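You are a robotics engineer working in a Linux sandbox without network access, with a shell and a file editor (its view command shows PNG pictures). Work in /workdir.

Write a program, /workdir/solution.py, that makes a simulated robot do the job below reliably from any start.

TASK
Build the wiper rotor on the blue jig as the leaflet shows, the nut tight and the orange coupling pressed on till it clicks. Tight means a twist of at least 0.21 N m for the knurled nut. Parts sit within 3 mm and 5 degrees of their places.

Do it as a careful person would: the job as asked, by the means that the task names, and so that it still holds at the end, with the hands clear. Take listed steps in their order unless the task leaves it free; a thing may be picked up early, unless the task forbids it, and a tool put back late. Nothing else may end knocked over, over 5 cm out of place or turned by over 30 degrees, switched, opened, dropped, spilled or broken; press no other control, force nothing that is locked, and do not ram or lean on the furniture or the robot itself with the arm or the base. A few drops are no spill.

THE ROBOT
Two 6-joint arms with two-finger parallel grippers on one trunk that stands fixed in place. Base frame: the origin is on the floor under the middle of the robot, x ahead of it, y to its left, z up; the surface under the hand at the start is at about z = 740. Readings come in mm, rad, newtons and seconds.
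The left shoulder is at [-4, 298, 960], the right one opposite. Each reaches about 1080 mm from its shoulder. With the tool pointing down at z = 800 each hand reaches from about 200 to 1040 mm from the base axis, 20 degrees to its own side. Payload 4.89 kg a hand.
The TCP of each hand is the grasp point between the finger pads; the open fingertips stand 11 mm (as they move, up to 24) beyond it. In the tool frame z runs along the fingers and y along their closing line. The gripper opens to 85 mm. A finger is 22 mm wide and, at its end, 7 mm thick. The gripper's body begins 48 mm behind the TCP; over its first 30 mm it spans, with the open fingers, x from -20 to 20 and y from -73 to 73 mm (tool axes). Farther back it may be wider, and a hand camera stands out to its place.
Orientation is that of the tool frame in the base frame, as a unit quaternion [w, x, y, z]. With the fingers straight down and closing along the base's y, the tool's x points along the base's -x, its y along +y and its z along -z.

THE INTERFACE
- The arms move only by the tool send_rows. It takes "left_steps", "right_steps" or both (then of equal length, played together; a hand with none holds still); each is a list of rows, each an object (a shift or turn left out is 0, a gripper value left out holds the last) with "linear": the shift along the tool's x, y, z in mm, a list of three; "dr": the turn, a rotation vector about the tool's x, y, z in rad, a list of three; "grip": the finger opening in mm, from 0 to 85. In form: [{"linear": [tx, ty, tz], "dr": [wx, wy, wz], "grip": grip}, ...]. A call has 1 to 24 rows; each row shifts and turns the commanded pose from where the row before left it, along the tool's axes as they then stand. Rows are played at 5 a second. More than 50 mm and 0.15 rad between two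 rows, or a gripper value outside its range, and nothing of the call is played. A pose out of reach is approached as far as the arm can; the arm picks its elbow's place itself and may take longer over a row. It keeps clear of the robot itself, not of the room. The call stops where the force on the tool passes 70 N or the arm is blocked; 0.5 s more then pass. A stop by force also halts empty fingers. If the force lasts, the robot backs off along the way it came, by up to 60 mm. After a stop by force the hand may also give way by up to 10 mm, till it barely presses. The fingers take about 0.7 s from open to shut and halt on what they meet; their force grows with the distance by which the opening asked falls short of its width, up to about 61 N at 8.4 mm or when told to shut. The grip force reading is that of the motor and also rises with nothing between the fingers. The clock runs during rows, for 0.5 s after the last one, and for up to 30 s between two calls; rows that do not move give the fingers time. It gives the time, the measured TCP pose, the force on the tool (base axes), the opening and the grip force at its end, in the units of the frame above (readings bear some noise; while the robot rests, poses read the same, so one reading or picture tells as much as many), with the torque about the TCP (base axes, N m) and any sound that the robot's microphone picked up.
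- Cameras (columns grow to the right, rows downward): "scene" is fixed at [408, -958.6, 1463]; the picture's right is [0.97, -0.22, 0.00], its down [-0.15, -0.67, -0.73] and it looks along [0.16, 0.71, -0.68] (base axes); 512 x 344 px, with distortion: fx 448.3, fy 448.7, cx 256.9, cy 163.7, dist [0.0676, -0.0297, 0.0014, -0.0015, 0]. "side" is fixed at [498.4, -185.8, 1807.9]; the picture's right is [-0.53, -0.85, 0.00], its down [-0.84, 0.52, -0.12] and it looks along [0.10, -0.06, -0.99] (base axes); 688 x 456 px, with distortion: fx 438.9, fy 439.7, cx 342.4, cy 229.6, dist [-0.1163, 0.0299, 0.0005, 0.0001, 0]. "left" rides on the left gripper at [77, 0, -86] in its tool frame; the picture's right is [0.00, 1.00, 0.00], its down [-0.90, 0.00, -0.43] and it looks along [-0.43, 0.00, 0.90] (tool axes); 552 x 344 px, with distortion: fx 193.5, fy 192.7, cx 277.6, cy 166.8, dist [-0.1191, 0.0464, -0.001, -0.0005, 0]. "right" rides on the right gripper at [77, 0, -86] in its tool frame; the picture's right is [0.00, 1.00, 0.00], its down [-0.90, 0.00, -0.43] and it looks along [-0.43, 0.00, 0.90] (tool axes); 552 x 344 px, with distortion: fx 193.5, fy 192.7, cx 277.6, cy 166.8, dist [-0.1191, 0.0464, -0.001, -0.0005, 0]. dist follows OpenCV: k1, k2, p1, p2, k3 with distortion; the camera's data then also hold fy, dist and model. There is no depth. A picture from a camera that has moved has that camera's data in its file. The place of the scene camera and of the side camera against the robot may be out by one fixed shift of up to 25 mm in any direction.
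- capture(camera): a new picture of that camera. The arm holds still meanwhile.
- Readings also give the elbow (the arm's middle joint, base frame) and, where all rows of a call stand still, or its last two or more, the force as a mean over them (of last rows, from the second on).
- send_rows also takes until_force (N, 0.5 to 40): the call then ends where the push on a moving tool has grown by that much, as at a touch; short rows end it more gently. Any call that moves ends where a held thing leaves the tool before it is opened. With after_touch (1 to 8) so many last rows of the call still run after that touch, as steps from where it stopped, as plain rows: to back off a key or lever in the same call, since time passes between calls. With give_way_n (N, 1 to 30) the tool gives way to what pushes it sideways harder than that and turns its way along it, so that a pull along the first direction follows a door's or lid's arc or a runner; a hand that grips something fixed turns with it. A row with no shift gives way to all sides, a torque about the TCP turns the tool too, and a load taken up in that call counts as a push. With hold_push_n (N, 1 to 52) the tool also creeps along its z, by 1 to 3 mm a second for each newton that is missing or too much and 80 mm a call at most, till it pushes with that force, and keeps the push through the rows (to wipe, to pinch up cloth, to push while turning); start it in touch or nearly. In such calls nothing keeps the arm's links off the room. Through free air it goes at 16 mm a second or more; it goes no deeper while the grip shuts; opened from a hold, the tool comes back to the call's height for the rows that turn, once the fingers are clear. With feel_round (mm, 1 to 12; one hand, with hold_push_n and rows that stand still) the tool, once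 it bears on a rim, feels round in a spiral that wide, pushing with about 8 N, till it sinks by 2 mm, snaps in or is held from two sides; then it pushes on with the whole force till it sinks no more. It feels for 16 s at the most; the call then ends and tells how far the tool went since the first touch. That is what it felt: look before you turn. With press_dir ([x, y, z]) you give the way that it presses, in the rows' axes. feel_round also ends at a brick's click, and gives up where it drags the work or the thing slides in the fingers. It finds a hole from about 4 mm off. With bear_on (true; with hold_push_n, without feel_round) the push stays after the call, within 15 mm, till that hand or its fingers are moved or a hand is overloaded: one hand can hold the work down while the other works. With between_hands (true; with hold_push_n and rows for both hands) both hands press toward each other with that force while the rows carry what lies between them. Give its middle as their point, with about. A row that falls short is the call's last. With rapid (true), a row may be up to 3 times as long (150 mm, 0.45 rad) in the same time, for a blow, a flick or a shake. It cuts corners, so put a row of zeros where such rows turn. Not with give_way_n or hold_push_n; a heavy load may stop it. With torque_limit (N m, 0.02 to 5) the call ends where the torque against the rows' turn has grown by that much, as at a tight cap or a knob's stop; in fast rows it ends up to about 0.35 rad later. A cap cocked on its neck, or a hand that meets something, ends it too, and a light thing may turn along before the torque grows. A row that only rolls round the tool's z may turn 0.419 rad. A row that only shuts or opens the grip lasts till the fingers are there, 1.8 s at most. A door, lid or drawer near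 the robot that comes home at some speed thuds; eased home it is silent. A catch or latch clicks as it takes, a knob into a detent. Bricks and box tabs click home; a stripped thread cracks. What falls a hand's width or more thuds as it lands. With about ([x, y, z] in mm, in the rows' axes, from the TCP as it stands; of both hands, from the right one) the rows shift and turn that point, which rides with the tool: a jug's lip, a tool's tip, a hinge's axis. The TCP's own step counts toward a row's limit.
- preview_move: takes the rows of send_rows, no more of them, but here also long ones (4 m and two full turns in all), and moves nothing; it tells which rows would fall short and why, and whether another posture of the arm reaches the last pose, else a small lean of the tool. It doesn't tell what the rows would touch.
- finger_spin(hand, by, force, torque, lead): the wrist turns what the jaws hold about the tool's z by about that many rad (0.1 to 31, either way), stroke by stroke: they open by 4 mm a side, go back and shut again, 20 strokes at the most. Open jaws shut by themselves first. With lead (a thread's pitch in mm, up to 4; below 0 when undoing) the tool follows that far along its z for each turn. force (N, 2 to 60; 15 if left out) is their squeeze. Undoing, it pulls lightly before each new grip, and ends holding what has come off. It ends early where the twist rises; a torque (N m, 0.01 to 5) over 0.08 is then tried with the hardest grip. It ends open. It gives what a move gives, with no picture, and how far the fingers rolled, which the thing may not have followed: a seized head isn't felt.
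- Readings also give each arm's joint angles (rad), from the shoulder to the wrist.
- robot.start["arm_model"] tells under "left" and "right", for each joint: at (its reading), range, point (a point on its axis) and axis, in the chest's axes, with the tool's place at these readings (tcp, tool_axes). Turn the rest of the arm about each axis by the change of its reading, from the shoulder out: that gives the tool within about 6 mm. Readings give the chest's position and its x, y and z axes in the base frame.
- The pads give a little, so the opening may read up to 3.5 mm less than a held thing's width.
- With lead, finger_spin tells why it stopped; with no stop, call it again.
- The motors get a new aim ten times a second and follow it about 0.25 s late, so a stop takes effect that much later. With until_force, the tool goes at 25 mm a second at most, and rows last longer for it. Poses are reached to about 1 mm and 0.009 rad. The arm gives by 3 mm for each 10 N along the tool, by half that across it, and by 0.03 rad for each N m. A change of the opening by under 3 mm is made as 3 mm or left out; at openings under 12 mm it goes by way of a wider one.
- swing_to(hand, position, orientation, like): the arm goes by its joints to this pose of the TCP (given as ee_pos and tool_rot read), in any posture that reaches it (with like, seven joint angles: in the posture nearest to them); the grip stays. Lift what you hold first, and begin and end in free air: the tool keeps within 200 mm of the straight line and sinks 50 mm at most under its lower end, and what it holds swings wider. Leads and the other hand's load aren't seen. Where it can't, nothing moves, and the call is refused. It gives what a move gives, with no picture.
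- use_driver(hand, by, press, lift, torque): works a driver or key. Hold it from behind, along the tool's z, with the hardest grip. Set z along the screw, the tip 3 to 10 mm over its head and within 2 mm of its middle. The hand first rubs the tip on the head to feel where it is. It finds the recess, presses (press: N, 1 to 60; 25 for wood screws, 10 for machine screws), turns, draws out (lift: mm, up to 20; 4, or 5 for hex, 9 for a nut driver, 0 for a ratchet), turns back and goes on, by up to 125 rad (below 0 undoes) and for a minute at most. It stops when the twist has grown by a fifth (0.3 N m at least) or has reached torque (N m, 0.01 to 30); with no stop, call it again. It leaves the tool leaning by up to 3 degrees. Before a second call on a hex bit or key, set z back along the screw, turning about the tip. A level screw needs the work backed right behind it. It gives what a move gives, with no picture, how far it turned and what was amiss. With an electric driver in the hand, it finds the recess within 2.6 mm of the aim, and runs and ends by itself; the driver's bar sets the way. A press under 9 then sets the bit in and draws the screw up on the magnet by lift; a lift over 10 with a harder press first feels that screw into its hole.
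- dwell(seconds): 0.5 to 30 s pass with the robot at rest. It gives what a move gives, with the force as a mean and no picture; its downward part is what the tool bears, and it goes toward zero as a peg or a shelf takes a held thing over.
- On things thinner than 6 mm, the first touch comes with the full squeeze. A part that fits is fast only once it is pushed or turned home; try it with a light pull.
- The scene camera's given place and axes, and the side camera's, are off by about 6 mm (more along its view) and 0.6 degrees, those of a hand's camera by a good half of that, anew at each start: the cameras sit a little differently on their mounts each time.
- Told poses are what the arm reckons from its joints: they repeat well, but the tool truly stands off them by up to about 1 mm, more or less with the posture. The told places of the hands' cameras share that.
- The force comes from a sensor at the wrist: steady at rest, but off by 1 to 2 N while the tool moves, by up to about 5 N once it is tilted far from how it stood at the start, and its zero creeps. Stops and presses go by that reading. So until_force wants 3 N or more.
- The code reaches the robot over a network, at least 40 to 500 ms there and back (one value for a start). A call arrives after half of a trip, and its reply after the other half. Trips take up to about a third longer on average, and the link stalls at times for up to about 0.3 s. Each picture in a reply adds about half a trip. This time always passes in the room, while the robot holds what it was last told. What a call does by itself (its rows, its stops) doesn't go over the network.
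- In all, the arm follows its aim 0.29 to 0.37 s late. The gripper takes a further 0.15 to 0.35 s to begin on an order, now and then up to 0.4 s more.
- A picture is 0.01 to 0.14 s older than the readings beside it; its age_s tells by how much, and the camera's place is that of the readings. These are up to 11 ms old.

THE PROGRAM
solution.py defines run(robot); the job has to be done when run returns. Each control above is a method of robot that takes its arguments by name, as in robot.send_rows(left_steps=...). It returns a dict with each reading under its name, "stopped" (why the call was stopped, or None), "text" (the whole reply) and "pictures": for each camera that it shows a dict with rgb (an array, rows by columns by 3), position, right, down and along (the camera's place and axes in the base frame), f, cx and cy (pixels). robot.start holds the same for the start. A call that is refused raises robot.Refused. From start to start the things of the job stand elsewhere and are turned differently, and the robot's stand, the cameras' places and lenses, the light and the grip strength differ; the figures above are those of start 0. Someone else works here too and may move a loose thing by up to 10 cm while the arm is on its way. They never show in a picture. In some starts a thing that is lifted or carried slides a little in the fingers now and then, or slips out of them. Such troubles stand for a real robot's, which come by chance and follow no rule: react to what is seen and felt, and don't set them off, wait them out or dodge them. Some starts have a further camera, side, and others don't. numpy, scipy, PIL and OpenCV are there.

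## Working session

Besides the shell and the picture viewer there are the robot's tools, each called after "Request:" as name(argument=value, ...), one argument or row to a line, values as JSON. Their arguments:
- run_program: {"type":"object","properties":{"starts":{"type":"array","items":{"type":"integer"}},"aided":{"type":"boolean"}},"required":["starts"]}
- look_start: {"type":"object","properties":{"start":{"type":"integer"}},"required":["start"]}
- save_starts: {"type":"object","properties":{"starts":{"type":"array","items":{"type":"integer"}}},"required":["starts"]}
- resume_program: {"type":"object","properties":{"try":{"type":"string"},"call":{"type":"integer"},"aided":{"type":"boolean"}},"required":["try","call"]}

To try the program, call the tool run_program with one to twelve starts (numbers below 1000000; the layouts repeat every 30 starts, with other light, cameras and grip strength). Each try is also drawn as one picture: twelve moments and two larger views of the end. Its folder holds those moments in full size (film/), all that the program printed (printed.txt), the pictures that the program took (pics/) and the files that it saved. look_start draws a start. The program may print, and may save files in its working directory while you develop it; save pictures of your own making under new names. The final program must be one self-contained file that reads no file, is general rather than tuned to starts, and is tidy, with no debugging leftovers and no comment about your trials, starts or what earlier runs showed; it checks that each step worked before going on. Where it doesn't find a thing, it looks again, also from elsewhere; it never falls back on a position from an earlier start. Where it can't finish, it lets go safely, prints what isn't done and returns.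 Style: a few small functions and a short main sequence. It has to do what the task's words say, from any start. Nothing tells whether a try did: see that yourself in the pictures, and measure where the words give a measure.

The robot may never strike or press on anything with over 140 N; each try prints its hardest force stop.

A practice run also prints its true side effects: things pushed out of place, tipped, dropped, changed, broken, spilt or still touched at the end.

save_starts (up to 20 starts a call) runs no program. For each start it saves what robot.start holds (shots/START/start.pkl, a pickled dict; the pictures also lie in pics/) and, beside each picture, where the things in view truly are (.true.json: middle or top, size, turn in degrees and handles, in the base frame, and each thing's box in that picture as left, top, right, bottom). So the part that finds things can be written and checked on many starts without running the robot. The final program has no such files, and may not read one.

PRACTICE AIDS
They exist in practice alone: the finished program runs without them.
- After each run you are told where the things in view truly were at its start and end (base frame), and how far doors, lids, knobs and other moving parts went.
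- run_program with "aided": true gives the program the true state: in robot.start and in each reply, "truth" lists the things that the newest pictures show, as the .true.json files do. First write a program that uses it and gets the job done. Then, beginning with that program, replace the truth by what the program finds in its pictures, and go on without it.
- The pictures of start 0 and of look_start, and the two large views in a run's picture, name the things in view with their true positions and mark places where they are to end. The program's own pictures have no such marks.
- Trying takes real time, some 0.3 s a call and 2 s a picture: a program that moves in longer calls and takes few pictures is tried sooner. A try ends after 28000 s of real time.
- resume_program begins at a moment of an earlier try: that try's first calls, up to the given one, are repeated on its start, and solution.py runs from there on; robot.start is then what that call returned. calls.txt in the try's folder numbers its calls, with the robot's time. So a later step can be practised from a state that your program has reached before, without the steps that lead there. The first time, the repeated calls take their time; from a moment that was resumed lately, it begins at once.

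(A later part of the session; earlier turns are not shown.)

```bash
cd /workdir && wc -l src/*.py && cat src/1_arm.py src/2_view.py
```

```text
  209 src/1_arm.py
  297 src/2_view.py
  173 src/3_find.py
  208 src/4_bench.py
  376 src/5_handle.py
  232 src/6_steps.py
   62 src/7_debug.py
   68 src/9_lay.py
   24 src/9_prev.py
   41 src/9_res.py
   18 src/9_rods.py
   11 src/9_torture.py
 1719 total
"""Builds the wiper rotor on the blue jig.  Lengths are mm in the base frame, angles degrees."""
from collections import Counter
from copy import copy
from dataclasses import dataclass, replace
from functools import cache
from itertools import product

import cv2
import numpy as np
from scipy.ndimage import gaussian_filter1d
from scipy.optimize import least_squares
from scipy.spatial.transform import Rotation

TABLE = 740.0
JIG_TOP = TABLE + 10
RAISED = TABLE + np.arange(0, 25, 6)    # levels at which a part may rest across others
TRAVEL = TABLE + 245            # TCP height at which the empty hand clears the rotor
FINGERTIPS = 23.6               # beyond the TCP, when shut
CAMERA = np.array([77.0, 0.0, -86.0])
UP = np.array([0.0, 0.0, 1.0])


class Trouble(Exception):
    """A step did not work as it should."""


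class Lost(Trouble):
    """Something is not where it was thought to be; it is worth another look."""


def heading(angle):
    return np.stack([np.cos(np.radians(angle)), np.sin(np.radians(angle))], axis=-1)


def at(xy, z):
    return np.array([xy[0], xy[1], z], float)


def about_z(angle):
    return Rotation.from_euler("z", angle, degrees=True).as_matrix()


def tool_axes(yaw, tilt=0.0, spin=0.0):
    """Fingers down with the camera looking toward `yaw`; `tilt` leans the fingers that way too, `spin` rolls them."""
    return Rotation.from_euler("ZYZ", (yaw, 180 - tilt, spin), degrees=True).as_matrix()


# ---------------------------------------------------------------- arms

class Arm:
    def __init__(self, robot, side):
        self.robot, self.side = robot, side
        self.base = np.array(robot.start["arm_model"][side]["point"][0]) + robot.start["chest position"]
        self.mount = np.zeros(6)    # correction of the camera's told pose
        self.seats = []             # the camera's told pose in the tool frame, at each picture
        self.held = None            # the Grasp on the part in the hand
        self.spin = 0.0             # the hand's roll about its fingers
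        self.heard = ""
        self.read(robot.start)

    def read(self, reply):
        w, x, y, z = reply[self.side + "_tool_rot"]
        self.reply = reply
        self.pos = self.aim = np.array(reply[self.side + "_ee_pos"], float)
        self.axes = self.aim_axes = Rotation.from_quat([x, y, z, w]).as_matrix()
        self.width = reply[self.side + "_grip_width"]
        self.force = np.array(reply[self.side + "_ft_force"], float)  # DBG
        self.heard += " ".join(line for line in reply["text"].splitlines() if line.startswith("heard"))
        across = (self.axes @ about_z(-self.spin))[:, 1]
        yaw = np.degrees(np.arctan2(-across[0], across[1]))
        self.yaw = self.unwound(self.pos, yaw)
        self.tilt = np.degrees(np.arctan2(self.axes[:2, 2] @ heading(yaw), -self.axes[2, 2]))
        return reply

    def bearing(self, pos):
        """Direction of the arm's plane when the wrist is over `pos`."""
        d = np.asarray(pos)[:2] - self.base[:2]
        offset = np.arcsin(min(134 / np.hypot(*d), 1)) * (1 if self.side == "left" else -1)
        return np.degrees(np.arctan2(d[1], d[0]) + offset)

    def unwound(self, pos, yaw):
        """The turn of `yaw` that lies within the wrist's range at `pos`."""
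        bearing = self.bearing(pos)
        return bearing + (yaw - bearing + 180) % 360 - 180

    def wrist(self, pos, yaw, tilt):
        """Points along the wrist's links with the hand at a pose, or None where that is out of reach."""
        back, _, fingers = tool_axes(yaw, tilt).T
        middle = pos - 242 * fingers
        bearing = self.bearing(middle)
        lean = np.arctan2(fingers[:2] @ heading(bearing), -fingers[2])
        bend = middle - 100 * at(np.cos(lean) * heading(bearing), np.sin(lean))
        stretch = np.hypot((bend - self.base)[:2] @ heading(bearing), bend[2] - self.base[2])
        wound = min(back @ (bend - middle) / 100, heading(yaw) @ heading(bearing)) < -0.94
        if not 172 < stretch < 803 or wound or abs(fingers[:2] @ heading(bearing + 90)) > 0.85:
            return None
        forearm = bend + at(170 * heading(bearing + (90 if self.side == "left" else -90)), 0)
        return np.vstack([np.linspace(middle, bend, 4), np.linspace(bend, forearm, 6)])

    def reaches(self, pos, yaw, tilt=0.0):
        return self.wrist(pos, yaw, tilt) is not None

    def send(self, rows, **options):
        torture(self, rows, options)  # DBG
        reply = self.read(self.robot.send_rows(**{self.side + "_steps": rows}, **options))
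        log(self, rows, options)  # DBG
        if self.held and (self.width < self.held.width - 2.5 or "left the tool" in reply["text"]):
            name, self.held = self.held.name, None
            raise Lost(f"the {name} slipped out of the fingers")
        return reply

    def rows_to(self, pos, yaw, tilt, step):
        askew = Rotation.from_matrix(tool_axes(self.yaw, self.tilt, self.spin).T @ self.aim_axes).as_rotvec()
        turn = abs(yaw - self.yaw) + abs(tilt - self.tilt) + np.degrees(np.linalg.norm(askew))
        count = int(max(np.linalg.norm(pos - self.aim) / step, turn / 7.5)) + 1
        rows, axes = [], self.aim_axes
        for s in np.arange(1, count + 1) / count:
            then = tool_axes(self.yaw + s * (yaw - self.yaw), self.tilt + s * (tilt - self.tilt), self.spin)
            then = then @ Rotation.from_rotvec(askew * (1 - s)).as_matrix()
            rows.append({"linear": (axes.T @ (pos - self.aim) / count).tolist(),
                         "dr": Rotation.from_matrix(axes.T @ then).as_rotvec().tolist()})
            axes = then
        return rows

    def route(self, pos, yaw, tilt, height):
        """Poses as (x, y, yaw, tilt) from here to there; where the straight way is out of reach, by a nearer place."""
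        here, there = (*self.aim[:2], self.yaw, self.tilt), (*pos[:2], self.unwound(pos, yaw), tilt)
        if all(self.reaches(at(pose, height), *pose[2:]) for pose in np.linspace(here, there, 12)[1:-1]):
            return [here, there]
        outward = (self.aim[:2] + pos[:2]) / 2 - self.base[:2]
        inner = self.base[:2] + 480 * outward / np.linalg.norm(outward)
        return [here, (*inner, *here[2:]), (*inner, *there[2:]), there]

    def move(self, pos, yaw=None, tilt=None, step=45.0, **options):
        """Goes straight to a pose; returns why the move was stopped, or None."""
        pos = np.asarray(pos, float)
        yaw = self.yaw if yaw is None else self.unwound(pos, yaw)
        tilt = self.tilt if tilt is None else tilt
        rows = self.rows_to(pos, yaw, tilt, step)
        for first in range(0, len(rows), 24):
            if self.send(rows[first:first + 24], **options)["stopped"]:
                return self.reply["stopped"]
        if np.linalg.norm(self.pos - pos) < 3:
            lag = Rotation.from_matrix(self.axes.T @ tool_axes(yaw, tilt, self.spin)).as_rotvec()
            self.aim = (self.pos + pos) / 2
            self.aim_axes = self.axes @ Rotation.from_rotvec(lag / 2).as_matrix()
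            self.yaw, self.tilt = yaw, tilt
        return None

    def go(self, pos, yaw=None, tilt=None, step=45.0):
        """A move through free air."""
        for _ in range(3):
            why = self.move(pos, yaw, tilt, step)
            if why or np.linalg.norm(self.pos - pos) < 3:
                break
        if why or np.linalg.norm(self.pos - pos) > 6:
            raise Lost("the hand did not get to its place")

    def rise(self, z=TRAVEL, step=45.0):
        if self.pos[2] < z - 2:
            self.go(at(self.aim, z), step=step)

    def roll(self, spin):
        self.spin = spin
        self.go(self.aim)

    def travel(self, pos, yaw, tilt=0.0, height=TRAVEL):
        """Up, across and down to a pose."""
        self.rise(height)
        for pose in self.route(pos, yaw, tilt, max(height, pos[2]))[1:]:
            self.go(at(pose, max(height, pos[2])), *pose[2:])
        if pos[2] < height:
            self.go(pos, yaw, tilt)

    def feel(self, pos, force=6.0):
        """Moves slowly toward `pos`; tells whether something was touched.  An early touch is tried twice."""
        why = self.move(pos, step=4.5, until_force=force)
        if why and np.linalg.norm(self.pos - pos) > 9:
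            why = self.move(pos, step=4.5, until_force=force)
        return why is not None

    def grip(self, width):
        kept = self.aim, self.aim_axes, self.yaw, self.tilt
        self.send([{"grip": float(width)}, {}, {}])
        self.aim, self.aim_axes, self.yaw, self.tilt = kept

    def look(self):
        reply = self.robot.capture(camera=self.side)
        view = View(reply["pictures"][self.side], self.mount)
        log_look(self, reply)  # DBG
        self.seats.append(self.axes.T @ np.column_stack([view.told_eye - self.pos, view.told_axes]))
        return view

    def from_hand(self, views, tilt=0.0):
        """What stays the same in the views, with the TCP as the origin and the tool at yaw 0."""
        eye, right, down, along = (tool_axes(0, tilt) @ np.mean(self.seats, axis=0)).T
        rgb = np.median([view.picture["rgb"] for view in views], axis=0)
        return View(dict(views[0].picture, rgb=rgb, position=eye, right=right, down=down, along=along), self.mount)

    def look_from(self, eye, yaw, tilt=0.0):
        """Takes a picture with the camera at `eye`, or as near to it as the arm reaches."""
        pos = eye - tool_axes(yaw, tilt) @ CAMERA
        inward = at(self.base - pos, 0)
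        for _ in range(40):
            if self.reaches(pos, yaw, tilt):
                break
            pos = pos + inward * (0.015 if np.linalg.norm(inward) > 500 else -0.03)
        self.travel(pos, yaw, tilt)
        return self.look()


# ---------------------------------------------------------------- pictures

# Weights on (log brightness, log red/green, log blue/green), all taken against the table's colour.
WHITE = np.array([1.0, 0.0, 0.0])
BRASS = np.array([0.0, -0.7, -1.0])
ORANGE = np.array([0.0, 1.0, 0.5])
BLUE = np.array([0.0, -1.0, 1.0])
ANY = np.array([1.0, 3.0, 1.5])     # scales for an edge of unknown contrast


class View:
    """A hand camera's picture with the camera's corrected pose."""

    def __init__(self, picture, mount):
        self.picture = picture
        told = np.column_stack([picture["right"], picture["down"], picture["along"]])
        self.told_eye, self.told_axes = np.array(picture["position"]), Rotation.from_matrix(told).as_matrix()
        self.remount(mount)
        log = np.log(picture["rgb"].astype(np.float32) + 6)
        colour = np.dstack([log.mean(axis=2), log[..., 0] - log[..., 1], log[..., 2] - log[..., 1]])
        rows = len(colour)
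        self.colour = colour - np.median(colour[rows // 8:rows // 2].reshape(-1, 3), axis=0)
        hand = (self.colour[..., 0] < -0.9).astype(np.uint8)
        hand[:int(0.56 * rows)] = 0
        hand = cv2.dilate(hand, np.ones((13, 13), np.uint8))
        self.masked = np.where(hand[..., None] > 0, np.float32(np.nan), self.colour)

    def remount(self, mount):
        self.eye = self.told_eye + self.told_axes @ mount[:3]
        self.axes = self.told_axes @ Rotation.from_rotvec(np.radians(mount[3:])).as_matrix()

    def pixels(self, points):
        p = self.picture
        x, y, z = np.moveaxis(((points - self.eye) @ self.axes).astype(np.float32), -1, 0)
        x, y = (np.clip(c / np.maximum(z, 1e-3), -3, 3) for c in (x, y))
        k1, k2, p1, p2, k3 = (float(k) for k in p["dist"])
        r2 = x * x + y * y
        radial = 1 + r2 * (k1 + r2 * (k2 + r2 * k3))
        return (p["f"] * (x * radial + 2 * p1 * x * y + p2 * (r2 + 2 * x * x)) + p["cx"],
                p["fy"] * (y * radial + p1 * (r2 + 2 * y * y) + 2 * p2 * x * y) + p["cy"])

    def sample(self, points, masked=True):
        """Colours seen at a 2-D array of points; NaN outside the picture and on the hand."""
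        u, v = (c.astype(np.float32) for c in self.pixels(points))
        return cv2.remap(self.masked if masked else self.colour, u, v, cv2.INTER_CUBIC,
                         borderValue=(np.nan,) * 3)

    def without(self, obstacles):
        """This view with the columns masked out, but for the jig and the wall."""
        obstacles = obstacles[obstacles[:, 2] < 80]
        ring = np.pad(heading(np.arange(0, 360, 30)), ((0, 0), (0, 1)))
        tops = obstacles[:, None, [0, 1, 3]] + ring * (obstacles[:, None, 2:3] + 1)
        mask, view = np.zeros(self.colour.shape[:2], np.uint8), copy(self)
        for corners in np.dstack(self.pixels(np.hstack([tops, tops * (1, 1, 0) + TABLE * UP]))):
            cv2.fillConvexPoly(mask, cv2.convexHull(corners.round().astype(np.int32)), 1)
        view.masked = np.where(mask[..., None] > 0, np.float32(np.nan), self.masked)
        return view


class Plan:
    """The views' common top view of a level rectangle: what lies at height z is sharp in it."""

    def __init__(self, views, low, high, z, scale):
        self.low, self.scale = np.asarray(low, float), scale
        x, y = np.meshgrid(*(np.arange(a, b, scale) for a, b in zip(low, high)), indexing="ij")
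        points = np.dstack([x, y, np.full_like(x, z)])
        layers = [view.sample(points) for view in views]
        for view, layer in zip(views, layers):
            layer[np.hypot(x - view.eye[0], y - view.eye[1]) > 1.5 * (view.eye[2] - z)] = np.nan
        layers = np.sort(layers, axis=0)
        count = np.isfinite(layers).sum(axis=0, keepdims=True)
        middle = [np.take_along_axis(layers, np.maximum(count - k, 0) // 2, 0)[0] for k in (0, 1)]
        self.colour = (middle[0] + middle[1]) / 2

    def place(self, index):
        return self.low + self.scale * np.asarray(index)

    def blobs(self, tint, level):
        """Patches of one tint: (middle, area, long and short width, direction of the long one)."""
        mask = (np.nan_to_num(self.colour) @ tint > level).astype(np.uint8)
        mask = cv2.morphologyEx(mask, cv2.MORPH_CLOSE, np.ones((3, 3), np.uint8))
        found = []
        for outline in cv2.findContours(mask, cv2.RETR_EXTERNAL, cv2.CHAIN_APPROX_NONE)[0]:
            hull = cv2.convexHull(outline[:, 0, ::-1].copy())
            middle, sides, angle = cv2.minAreaRect(hull)
            sides = (np.array(sides) + 1) * self.scale
            found.append((self.place(middle), cv2.contourArea(hull) * self.scale ** 2,
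                          sides.max(), sides.min(), angle + 90 * sides.argmax()))
        return found

    def edge_field(self, tint):
        """Edge directions as complex numbers up to length 1; doubled angles where the sign is unknown."""
        image = cv2.GaussianBlur(self.colour, (5, 5), 1.0 / self.scale)
        slope = [-np.nan_to_num(np.gradient(image, self.scale, axis=k)) for k in (0, 1)]
        slope = slope[0] + 1j * slope[1]
        if tint is None:
            slope = slope * ANY
            return (slope ** 2).sum(axis=2) / ((abs(slope) ** 2).sum(axis=2) + 0.025 ** 2)
        slope = slope @ tint
        return slope / np.hypot(abs(slope), 0.03)

    def match(self, field, edges, yaw=0.0):
        """How well a set of edges fits at each place of the plan, from -1 to 1."""
        points, normals = edges.placed((0, 0), yaw)
        reach = int(abs(points[:, :2]).max() / self.scale) + 2
        kernel = np.zeros((2 * reach + 1,) * 2, complex)
        normals = (normals[:, 0] + 1j * normals[:, 1]) ** (2 if edges.tint is None else 1)
        np.add.at(kernel, tuple(np.round(points[:, :2] / self.scale).astype(int).T + reach), normals / len(points))
        return sum(cv2.filter2D(f(field).astype(np.float32), -1, f(kernel).astype(np.float32),
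                                borderType=cv2.BORDER_CONSTANT) for f in (np.real, np.imag))

    def search(self, name, edges, yaws, level):
        """The places and yaws at which a set of edges fits better than `level`, best first."""
        field = self.edge_field(edges.tint)
        scores = np.stack([self.match(field, edges, yaw) for yaw in yaws], axis=2)
        return [Part(name, self.place(index), yaws[scores[index].argmax()], scores[index].max())
                for index in self.peaks(scores.max(axis=2), level, 40)]

    def peaks(self, score, level, apart):
        """Indices of the local maxima above `level`, best first."""
        size = 2 * int(apart / self.scale) + 1
        tops = np.argwhere((score >= cv2.dilate(score, np.ones((size, size), np.uint8))) & (score > level))
        return sorted(map(tuple, tops), key=lambda index: -score[index])


@dataclass
class Edges:
    """Level edges of a part about its axis, heights above its foot.  `tint` falls along the normals."""
    points: np.ndarray
    normals: np.ndarray
    tint: np.ndarray = None
    wall: float = 0.0       # where a wall of the same tint faces the camera, the edge lies this much lower

    def placed(self, xy, yaw, foot=0.0):
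        turn = about_z(yaw)
        return self.points @ turn.T + at(xy, foot), self.normals @ turn.T

    def contrast(self, view, shifts, gap=1.0):
        """How sharply the edges stand out in a view when they are moved by each of the shifts."""
        inside, outside = (view.sample(self.points + shifts[:, None] + side * self.normals, masked=False)
                           for side in (-gap, gap))
        return np.tanh(2 * np.nan_to_num(inside - outside) @ self.tint).mean(axis=1)

    def trace(self, view, xy, yaw, foot, span, masked=True):
        """Looks across each edge point for the edge: (points, normals, offsets, NaN where there is none)."""
        points, normals = self.placed(xy, yaw, foot)
        points[((view.eye - points) * normals).sum(axis=1) > 0, 2] -= self.wall
        points, normals = points[np.isfinite(points[:, 2])], normals[np.isfinite(points[:, 2])]
        pixel = np.linalg.norm(view.eye - at(xy, foot + self.points[0, 2])) / view.picture["f"]
        steps = np.arange(-span - 2 * pixel, span + 2 * pixel, pixel / 8)
        seen = view.sample(points[:, None] + normals[:, None] * steps[:, None], masked)
        shown = np.isfinite(seen).all(axis=(1, 2))
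        slope = -8 * gaussian_filter1d(seen[shown], 5, axis=1, order=1)
        slope = np.linalg.norm(slope * ANY, axis=2) if self.tint is None else slope @ self.tint
        slope, steps = slope[:, 15:-15], steps[15:-15]
        best = slope.argmax(axis=1)
        clear = (best > 0) & (best < len(steps) - 1) & (slope.max(axis=1) > 0.025)
        return points[shown], normals[shown], np.where(clear, steps[best], np.nan)


def rim(radius, height, tint=None, wall=0.0, centres=((0, 0),)):
    """Circles; a negative radius stands for a hole's rim."""
    around = np.pad(heading(np.linspace(0, 360, int(np.clip(5 * abs(radius), 20, 120)), endpoint=False)), ((0, 0), (0, 1)))
    points = np.vstack([around * abs(radius) + at(centre, height) for centre in centres])
    return Edges(points, np.tile(around * np.sign(radius), (len(centres), 1)), tint, wall)


def star(height):
    """The outline that the shaft's foot and the top spider share."""
    sides = [((x, 11 * s), (0, s)) for x in np.arange(22, 48, 2.5) for s in (-1, 1)]
    end = [((48, 0) + 11 * n, n) for n in heading(np.arange(-90, 91, 15))]
    hub = [(21 * n, n) for n in heading(np.arange(40, 81, 8))]
    arm = [(at(p, height), at(n, 0)) for p, n in sides + end + hub]
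    return Edges(*(np.vstack([np.array(c) @ about_z(a).T for a in ARMS]) for c in zip(*arm)))


def lines(tint, *pieces):
    """Straight edges, each as (one end, the other, its normal, how many points)."""
    points, normals = zip(*[(np.linspace(a, b, count), [out] * count) for a, b, out, count in pieces])
    return Edges(np.vstack(points), np.vstack(normals), tint)


def mirrored(edges):
    return Edges(*(np.vstack([c, c * (1, -1, 1)]) for c in (edges.points, edges.normals)), edges.tint)


def oblong(length, width, tint=None, ends=(-1, 1)):
    """The outline of a lying cylinder, its axis along x."""
    x, y = length / 2, width / 2
    return mirrored(lines(tint, ((1 - x, y, y), (x - 1, y, y), (0, 1, 0), int(length // 2.5) + 3),
                          *[((s * x, 1, y), (s * x, y - 1.5, y), (s, 0, 0), int(width // 5) + 1) for s in ends]))


def grid(*axes):
    return np.stack(np.meshgrid(*axes, indexing="ij"), axis=-1).reshape(-1, len(axes))


def fit(shape, views, xy, yaw=0.0, foot=TABLE, spans=(4, 2, 1.5), masked=True):
    """Pulls a shape onto the edges in the views: (xy, yaw, share of its edges that agree)."""
    xy, share = np.array(xy, float), 0.0
    for span in spans:
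        traced = [edges.trace(view, xy, yaw, foot, span, masked) for view in views for edges in shape]
        points, normals, offsets = (np.concatenate(c) for c in zip(*traced))
        good = np.isfinite(offsets)
        if good.sum() < 12:
            return xy, yaw, 0.0
        arm, n = points[good, :2] - xy, normals[good, :2]
        effect = np.column_stack([n, np.radians(arm[:, 0] * n[:, 1] - arm[:, 1] * n[:, 0])])
        weights = np.ones(len(n))
        for _ in range(12):
            change = np.linalg.solve(effect.T * weights @ effect + 1e-3 * np.eye(3), effect.T * weights @ offsets[good])
            miss = offsets[good] - effect @ change
            weights = 1 / (1 + (miss / (0.25 * span)) ** 2)
        xy, yaw = xy + change[:2], yaw + change[2]
        share = (abs(miss) < 0.8).sum() / max(len(offsets), sum(len(e.points) for e in shape) * 0.6)
    return xy, yaw, share


def bar_scores(views, feet, tips, radius):
    """How clearly a round bar shows in the views, from 0 to 1, for each pair of ends."""
    axis = np.linspace(feet, tips, 24, axis=1)
    scores = []
    for view in views:
        side = np.cross(view.eye - axis, (tips - feet)[:, None])
        side /= np.linalg.norm(side, axis=2, keepdims=True)
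        gap = 0.7 * np.linalg.norm(view.eye - axis.mean(axis=(0, 1))) / view.picture["f"]
        for sign in (-1, 1):
            step = view.sample(axis + sign * (radius + gap) * side) - view.sample(axis + sign * (radius - gap) * side)
            step = np.linalg.norm(step.reshape(len(axis), 4, 6, 3).mean(axis=2) * ANY, axis=2)
            scores.append(step / (step + 0.12))
    scores = np.concatenate(scores, axis=1)
    return np.nansum(scores, axis=1) / np.maximum(np.isfinite(scores).sum(axis=1), 8)


def find_bar(views, foot, bare, radius, reach):
    """A bar that leans from `foot` and is bare between two heights over it: (its lean per mm of height, score)."""
    lean = np.zeros(2)
    for reach, count in (reach, 29), (reach / 12, 13):
        leans = lean + grid(*[np.linspace(-reach, reach, count)] * 2)
        scores = bar_scores(views, *[foot + height * np.insert(leans, 2, 1, axis=1) for height in bare], radius)
        lean = leans[scores.argmax()]
    return lean, scores.max()


# ---------------------------------------------------------------- the parts

ARMS = (0, 120, 240)
SOCKETS = 48 * heading(ARMS)
BOLTS = 70 * heading((60, 180, 300))
PINS = np.vstack([36 * heading(ARMS) + side * heading(np.add(ARMS, 90)) for side in (-15.5, 15.5)])
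JIG = [rim(81.1, 8, BLUE, wall=np.nan), rim(5.6, 13.8, WHITE, centres=BOLTS)]
STEM = 16.0                     # the shaft's width below its thread
WALL = 428.0                    # behind the jig
RACK_SLOTS = np.array([(0, 0), (0, 45), (0, -45)])
RACK_FLOOR = TABLE + 4
RACK = mirrored(lines(-WHITE, ((-15, 2, 3), (-15, 80, 3), (-1, 0, 0), 20), ((-13, 82, 3), (13, 82, 3), (0, 1, 0), 12),
                      ((15, 68, 3), (15, 80, 3), (1, 0, 0), 6)))
LEAFLET = lines(WHITE, ((0, -210, 3), (0, 210, 3), (-1, 0, 0), 71))
# The open finger pads as the hand's camera sees them, with the TCP at the origin and the tool upright.
PADS = mirrored(lines(-WHITE, ((-9.2, 47.5, -9.2), (-9.2, 49, -9.2), (-1, 0, 0), 6),
                      ((-6.2, 42.2, -9.2), (6.9, 42.3, -9.2), (0, -1, 0), 10),
                      ((13, 43.8, -5.2), (13, 43.7, 22.2), (0.44, -0.9, 0), 12)))


@dataclass
class Kind:
    shape: list
    radius: float
    height: float
    width: float        # between the fingers
    hang: float         # from the TCP down to the part's foot
    side: Edges = None  # its outline when it lies
    proud: float = 0.0  # how far over its place it first comes to rest


KINDS = {
    "shaft": Kind([star(8)], 60, 184, 11.6, 159),
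    "rod": Kind([], 4, 134, 8, 116, oblong(133, 7)),
    "bush": Kind([rim(8.4, 11, BRASS, wall=8), rim(-4.2, 11, WHITE)], 9, 12, 17.8, 26.5, oblong(13, 17, BRASS)),
    "roller": Kind([rim(12, 31, WHITE), rim(-4.6, 31, WHITE)], 12, 32, 23.7, 28, oblong(33, 23, WHITE)),
    "spider": Kind([star(7.5), rim(-7, 18, WHITE), rim(-4.4, 7.5, centres=SOCKETS)], 60, 18, 29.7, 33.5),
    "disc": Kind([rim(49.4, 2), rim(-7, 13, WHITE)], 50, 13, 27.4, 28),
    "nut": Kind([rim(15.2, 11, BRASS, wall=8), rim(-6.6, 11, WHITE)], 16, 12, 31.6, 26, oblong(13, 30, BRASS), 10),
    "coupling": Kind([rim(12.7, 19.5, ORANGE, wall=17.5)], 13, 27, 25.7, 29, oblong(26, 25, ORANGE, [-1]), 9),
}
BORE = rim(-4, 27, WHITE)       # of an inverted coupling

# The leaflet's order: the part, its rod (None on the shaft), and the height of its foot when it is in place.
STEPS = ([("shaft", None, JIG_TOP)]
         + [(name, rod, JIG_TOP + height)
            for name, height in [("rod", 4), ("bush", 16), ("roller", 28), ("roller", 60), ("roller", 92)]
            for rod in range(3)]
         + [(name, None, JIG_TOP + height)
            for name, height in [("spider", 126), ("disc", 144), ("nut", 157), ("coupling", 169)]])
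ROD_FOOT, ROLLER_TOP, ROD_TIP, SHAFT_TIP = JIG_TOP + 4, JIG_TOP + 124, JIG_TOP + 138, JIG_TOP + 184
```

```bash
cd /workdir && cat src/3_find.py
```

```text
@dataclass(eq=False)
class Part:
    name: str
    xy: np.ndarray
    yaw: float = 0.0
    score: float = 0.0
    floor: float = TABLE
    pose: str = "upright"   # or "inverted"; "askew", with xy where it is gripped; "lying", with yaw from foot to top

    def around(self, points):
        """Points given about the part's own axis, on the table."""
        return self.xy + points @ about_z(self.yaw)[:2, :2].T


def find_jig(arm):
    """The jig's rough place, from the first of several viewpoints that shows it."""
    for eye in [(540, -250), (680, -250), (400, -250), (540, -550), (540, 0), (680, -550)]:
        view = arm.look_from(at(eye, TABLE + 420), 0)
        plan = Plan([view], (250, -900), (1150, 400), JIG_TOP - 3, 2.0)
        for xy, area, long, short, _ in plan.blobs(BLUE, 0.22):
            if 145 < short and long < 190 and area < 0.87 * long * short:
                return xy
    raise Trouble("the blue jig was not found")


def calibrate(arm, views, jig=None):
    """Fits the camera's mount to the open fingers in the views, and to the jig if that is given."""
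    def misses(guess):
        found = [guess[:6] / (8, 8, 16, 0.3, 0.3, 0.3)]
        for view, rays, points, normals in sightings:
            view.remount(guess[:6])
            rays = rays @ view.axes.T
            if view is not hand:
                points, normals = points @ about_z(guess[8]).T + at(guess[6:], 0), normals @ about_z(guess[8]).T
            hits = view.eye + rays * ((points[:, 2] - view.eye[2]) / rays[:, 2])[:, None]
            found.append(((hits - points) * normals).sum(axis=1) * (3 if view is hand else 1))
        return np.concatenate(found)

    def sight(view, edges, xy, yaw, foot, span):
        view.remount(guess[:6])
        points, normals, offsets = edges.trace(view, xy, yaw, foot, span, masked=view is not hand)
        good, turn = np.isfinite(offsets), about_z(yaw)
        rays = (points + normals * offsets[:, None] - view.eye) @ view.axes
        return view, rays[good], (points[good] - at(xy, 0)) @ turn, normals[good] @ turn

    hand = arm.from_hand(views)
    hand.remount(np.zeros(6))
    shifts = grid(np.arange(-10, 10.1), np.arange(-8, 8.1), np.arange(-14, 14.1, 2))
    shift = shifts[PADS.contrast(hand, shifts).argmax()]
    guess = np.concatenate([-shift @ hand.axes, np.zeros(3), at(jig.xy, jig.yaw) if jig else np.zeros(3)])
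    for span in (11, 6, 4, 2.5, 2):
        if jig and span == 4:
            yaws = np.arange(-60, 60.0)
            bolts = np.array([[at(xy, JIG_TOP + 2) for xy in Part("jig", guess[6:8], a).around(BOLTS)] for a in yaws])
            guess[8] = yaws[np.nansum([view.sample(bolts)[..., 0] for view in views], axis=(0, 2)).argmax()]
        sightings = [sight(hand, PADS, (0, 0), 0, 0, 1.5)]
        sightings += [sight(view, edges, guess[6:8], guess[8], TABLE, span)
                      for view in views if jig for edges in JIG[:1 if span > 5 else 2]]
        result = least_squares(misses, guess, loss="soft_l1", f_scale=span / 4)
        guess = result.x
    if len(result.fun) < (300 if jig else 40) or np.median(abs(result.fun)) > 0.9:
        raise Trouble("the hand camera could not be calibrated")
    arm.mount = guess[:6]
    note('mount', arm.mount, np.median(abs(result.fun)), guess[6:])  # DBG
    for view in views:
        view.remount(arm.mount)
    if jig:
        jig.xy, jig.yaw = guess[6:8], guess[8]


def find_fixtures(views, jig):
    """The rack of rods, its x pointing away from the jig, and the leaflet's lower edge behind it."""
    plan = Plan(views, jig.xy - 260, jig.xy + 260, TABLE + 3, 1.5)
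    for rack in plan.search("rack", RACK, np.arange(-180, 180, 3), 0.6):
        rack.xy, rack.yaw, _ = fit([RACK], near(views, rack.xy, 8), rack.xy, rack.yaw)
        rack.yaw += 180 * (heading(rack.yaw) @ (rack.xy - jig.xy) < 0)
        plan = Plan(views, rack.xy - 330, rack.xy + 330, TABLE + 3, 3.0)
        for leaflet in plan.search("leaflet", LEAFLET, rack.yaw + np.arange(-8, 8.1), 0.6):
            return rack, leaflet
    raise Trouble("the rack or the leaflet was not found")


def near(views, xy, count=5):
    return sorted(views, key=lambda view: np.linalg.norm(view.eye - at(xy, TABLE)))[:count]


def best_apart(parts):
    parts = sorted(parts, key=lambda part: -part.score)
    return [part for k, part in enumerate(parts) if all(np.linalg.norm(part.xy - p.xy) > 20 for p in parts[:k])]


def find_racked(views, rack):
    """The rods that stand in the rack."""
    rods = [Part("rod", xy, 0, find_bar(near(views, xy, 8), at(xy, RACK_FLOOR), (46, 130), 4, 0.06)[1], RACK_FLOOR)
            for xy in rack.around(RACK_SLOTS)]
    return [rod for rod in rods if rod.score > 0.5]


def has_stem(views, xy, floor):
    """Tells an upright shaft from a spider, or from nothing."""
    stem = bar_scores(near(views, xy), at(xy, floor + 45)[None], at(xy, floor + 120)[None], 8)[0]
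    note('stem', xy, stem)  # DBG
    return stem > 0.46


def find_large(views, low, high):
    """The shaft, the spider and the disc, where they stand flat within a rectangle."""
    stars = {}
    for part in Plan(views, low, high, TABLE + 8, 1.5).search("spider", star(8), np.arange(0, 120, 5), 0.42):
        part.xy, part.yaw, _ = fit(KINDS["shaft"].shape, near(views, part.xy), part.xy, part.yaw)
        part.name = "shaft" if has_stem(views, part.xy, TABLE) else "spider"
        stars.setdefault(part.name, part)
    return [*stars.values(), *Plan(views, low, high, TABLE + 2, 1.5).search("disc", KINDS["disc"].shape[0], [0], 0.42)]


def find_askew(views, name, low, high):
    """Places within a rectangle where a shaft, spider or disc may rest on something, the best first."""
    edges, found = KINDS[name].shape[0], []
    for floor in RAISED:
        plan = Plan(views, low, high, floor + edges.points[0, 2], 1.5)
        found += [replace(part, floor=floor, pose="askew")
                  for part in plan.search(name, edges, [0] if name == "disc" else np.arange(0, 120, 5), 0.42)]
    found = best_apart(found)
    for part in found if name == "shaft" else []:
        lean, part.score = find_bar(near(views, part.xy, 8), at(part.xy, part.floor), (45, 120), 8, 0.4)
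        part.xy = part.xy + lean * KINDS[name].hang
    return [part for part in found if part.score > 0.42]


def find_toppled(views, low, high):
    """Places within a rectangle where the shaft may lie, sloping from its foot down to its tip, the best first."""
    def stem(height):
        return np.column_stack([middles + (height - 92) * 0.98 * heading(yaws), TABLE + 4 + rise * (1 - height / 184)])

    along, aside, turn, back, rise = grid(range(-52, 53, 4), range(-3, 4), range(-6, 7, 2), (0, 180), (31, 41, 51)).T
    found = [part for z in (TABLE + 20, TABLE + 30)
             for part in Plan(views, low, high, z, 1.5).search("shaft", oblong(70, 15), np.arange(0, 180, 5), 0.36)]
    found = best_apart(part for part in found if part.xy[0] > low[0] + 20)[:10]
    for part in found:
        yaws = part.yaw + turn + back
        middles = part.xy + along[:, None] * heading(yaws) + aside[:, None] * heading(yaws + 90)
        scores = np.minimum(*[bar_scores(near(views, part.xy), stem(a), stem(b), radius)
                              for a, b, radius in [(15, 122, 8), (130, 180, 5.3)]])
        part.xy, part.yaw, part.score, part.pose = middles[scores.argmax()], yaws[scores.argmax()], scores.max(), "lying"
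    return best_apart(part for part in found if part.score > 0.44)


def find_small(views, low, high, floor=TABLE):
    """Rollers, bushes, nuts and couplings that may stand within a rectangle."""
    plan = Plan(views, low, high, floor + 32, 1.5)
    field = plan.edge_field(WHITE)
    score = np.minimum(*(plan.match(field, edges) for edges in KINDS["roller"].shape))
    found = [Part("roller", plan.place(index), 0, score[index]) for index in plan.peaks(score, 0.72, 15)]
    plan = Plan(views, low, high, floor + 7, 1.5)
    for name, tint, level, least, most in [("bush", BRASS, 0.2, 11, 25), ("nut", BRASS, 0.2, 26, 42),
                                           ("coupling", ORANGE, 0.25, 20, 46)]:
        for xy, _, long, short, _ in plan.blobs(tint, level):
            if least < short and long < most:
                xy, _, share = fit(KINDS[name].shape, near(views, xy), xy, 0, floor)
                found.append(Part(name, xy, 0, share))
    return found


def find_lying(views, name, low, high, floors):
    """Places within a rectangle where a part of that name may lie on one of several levels, the best first."""
    kind, found = KINDS[name], []
    yaws = np.arange(0, 360 if name == "coupling" else 180, 3 if name == "rod" else 10)
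    for floor in floors:
        plan = Plan(views, low, high, floor + kind.radius + 2, 1.5 if max(high - low) > 300 else 1.0)
        found += [replace(part, floor=floor, pose="lying") for part in plan.search(name, kind.side, yaws, 0.45)]
    return best_apart(found)
```

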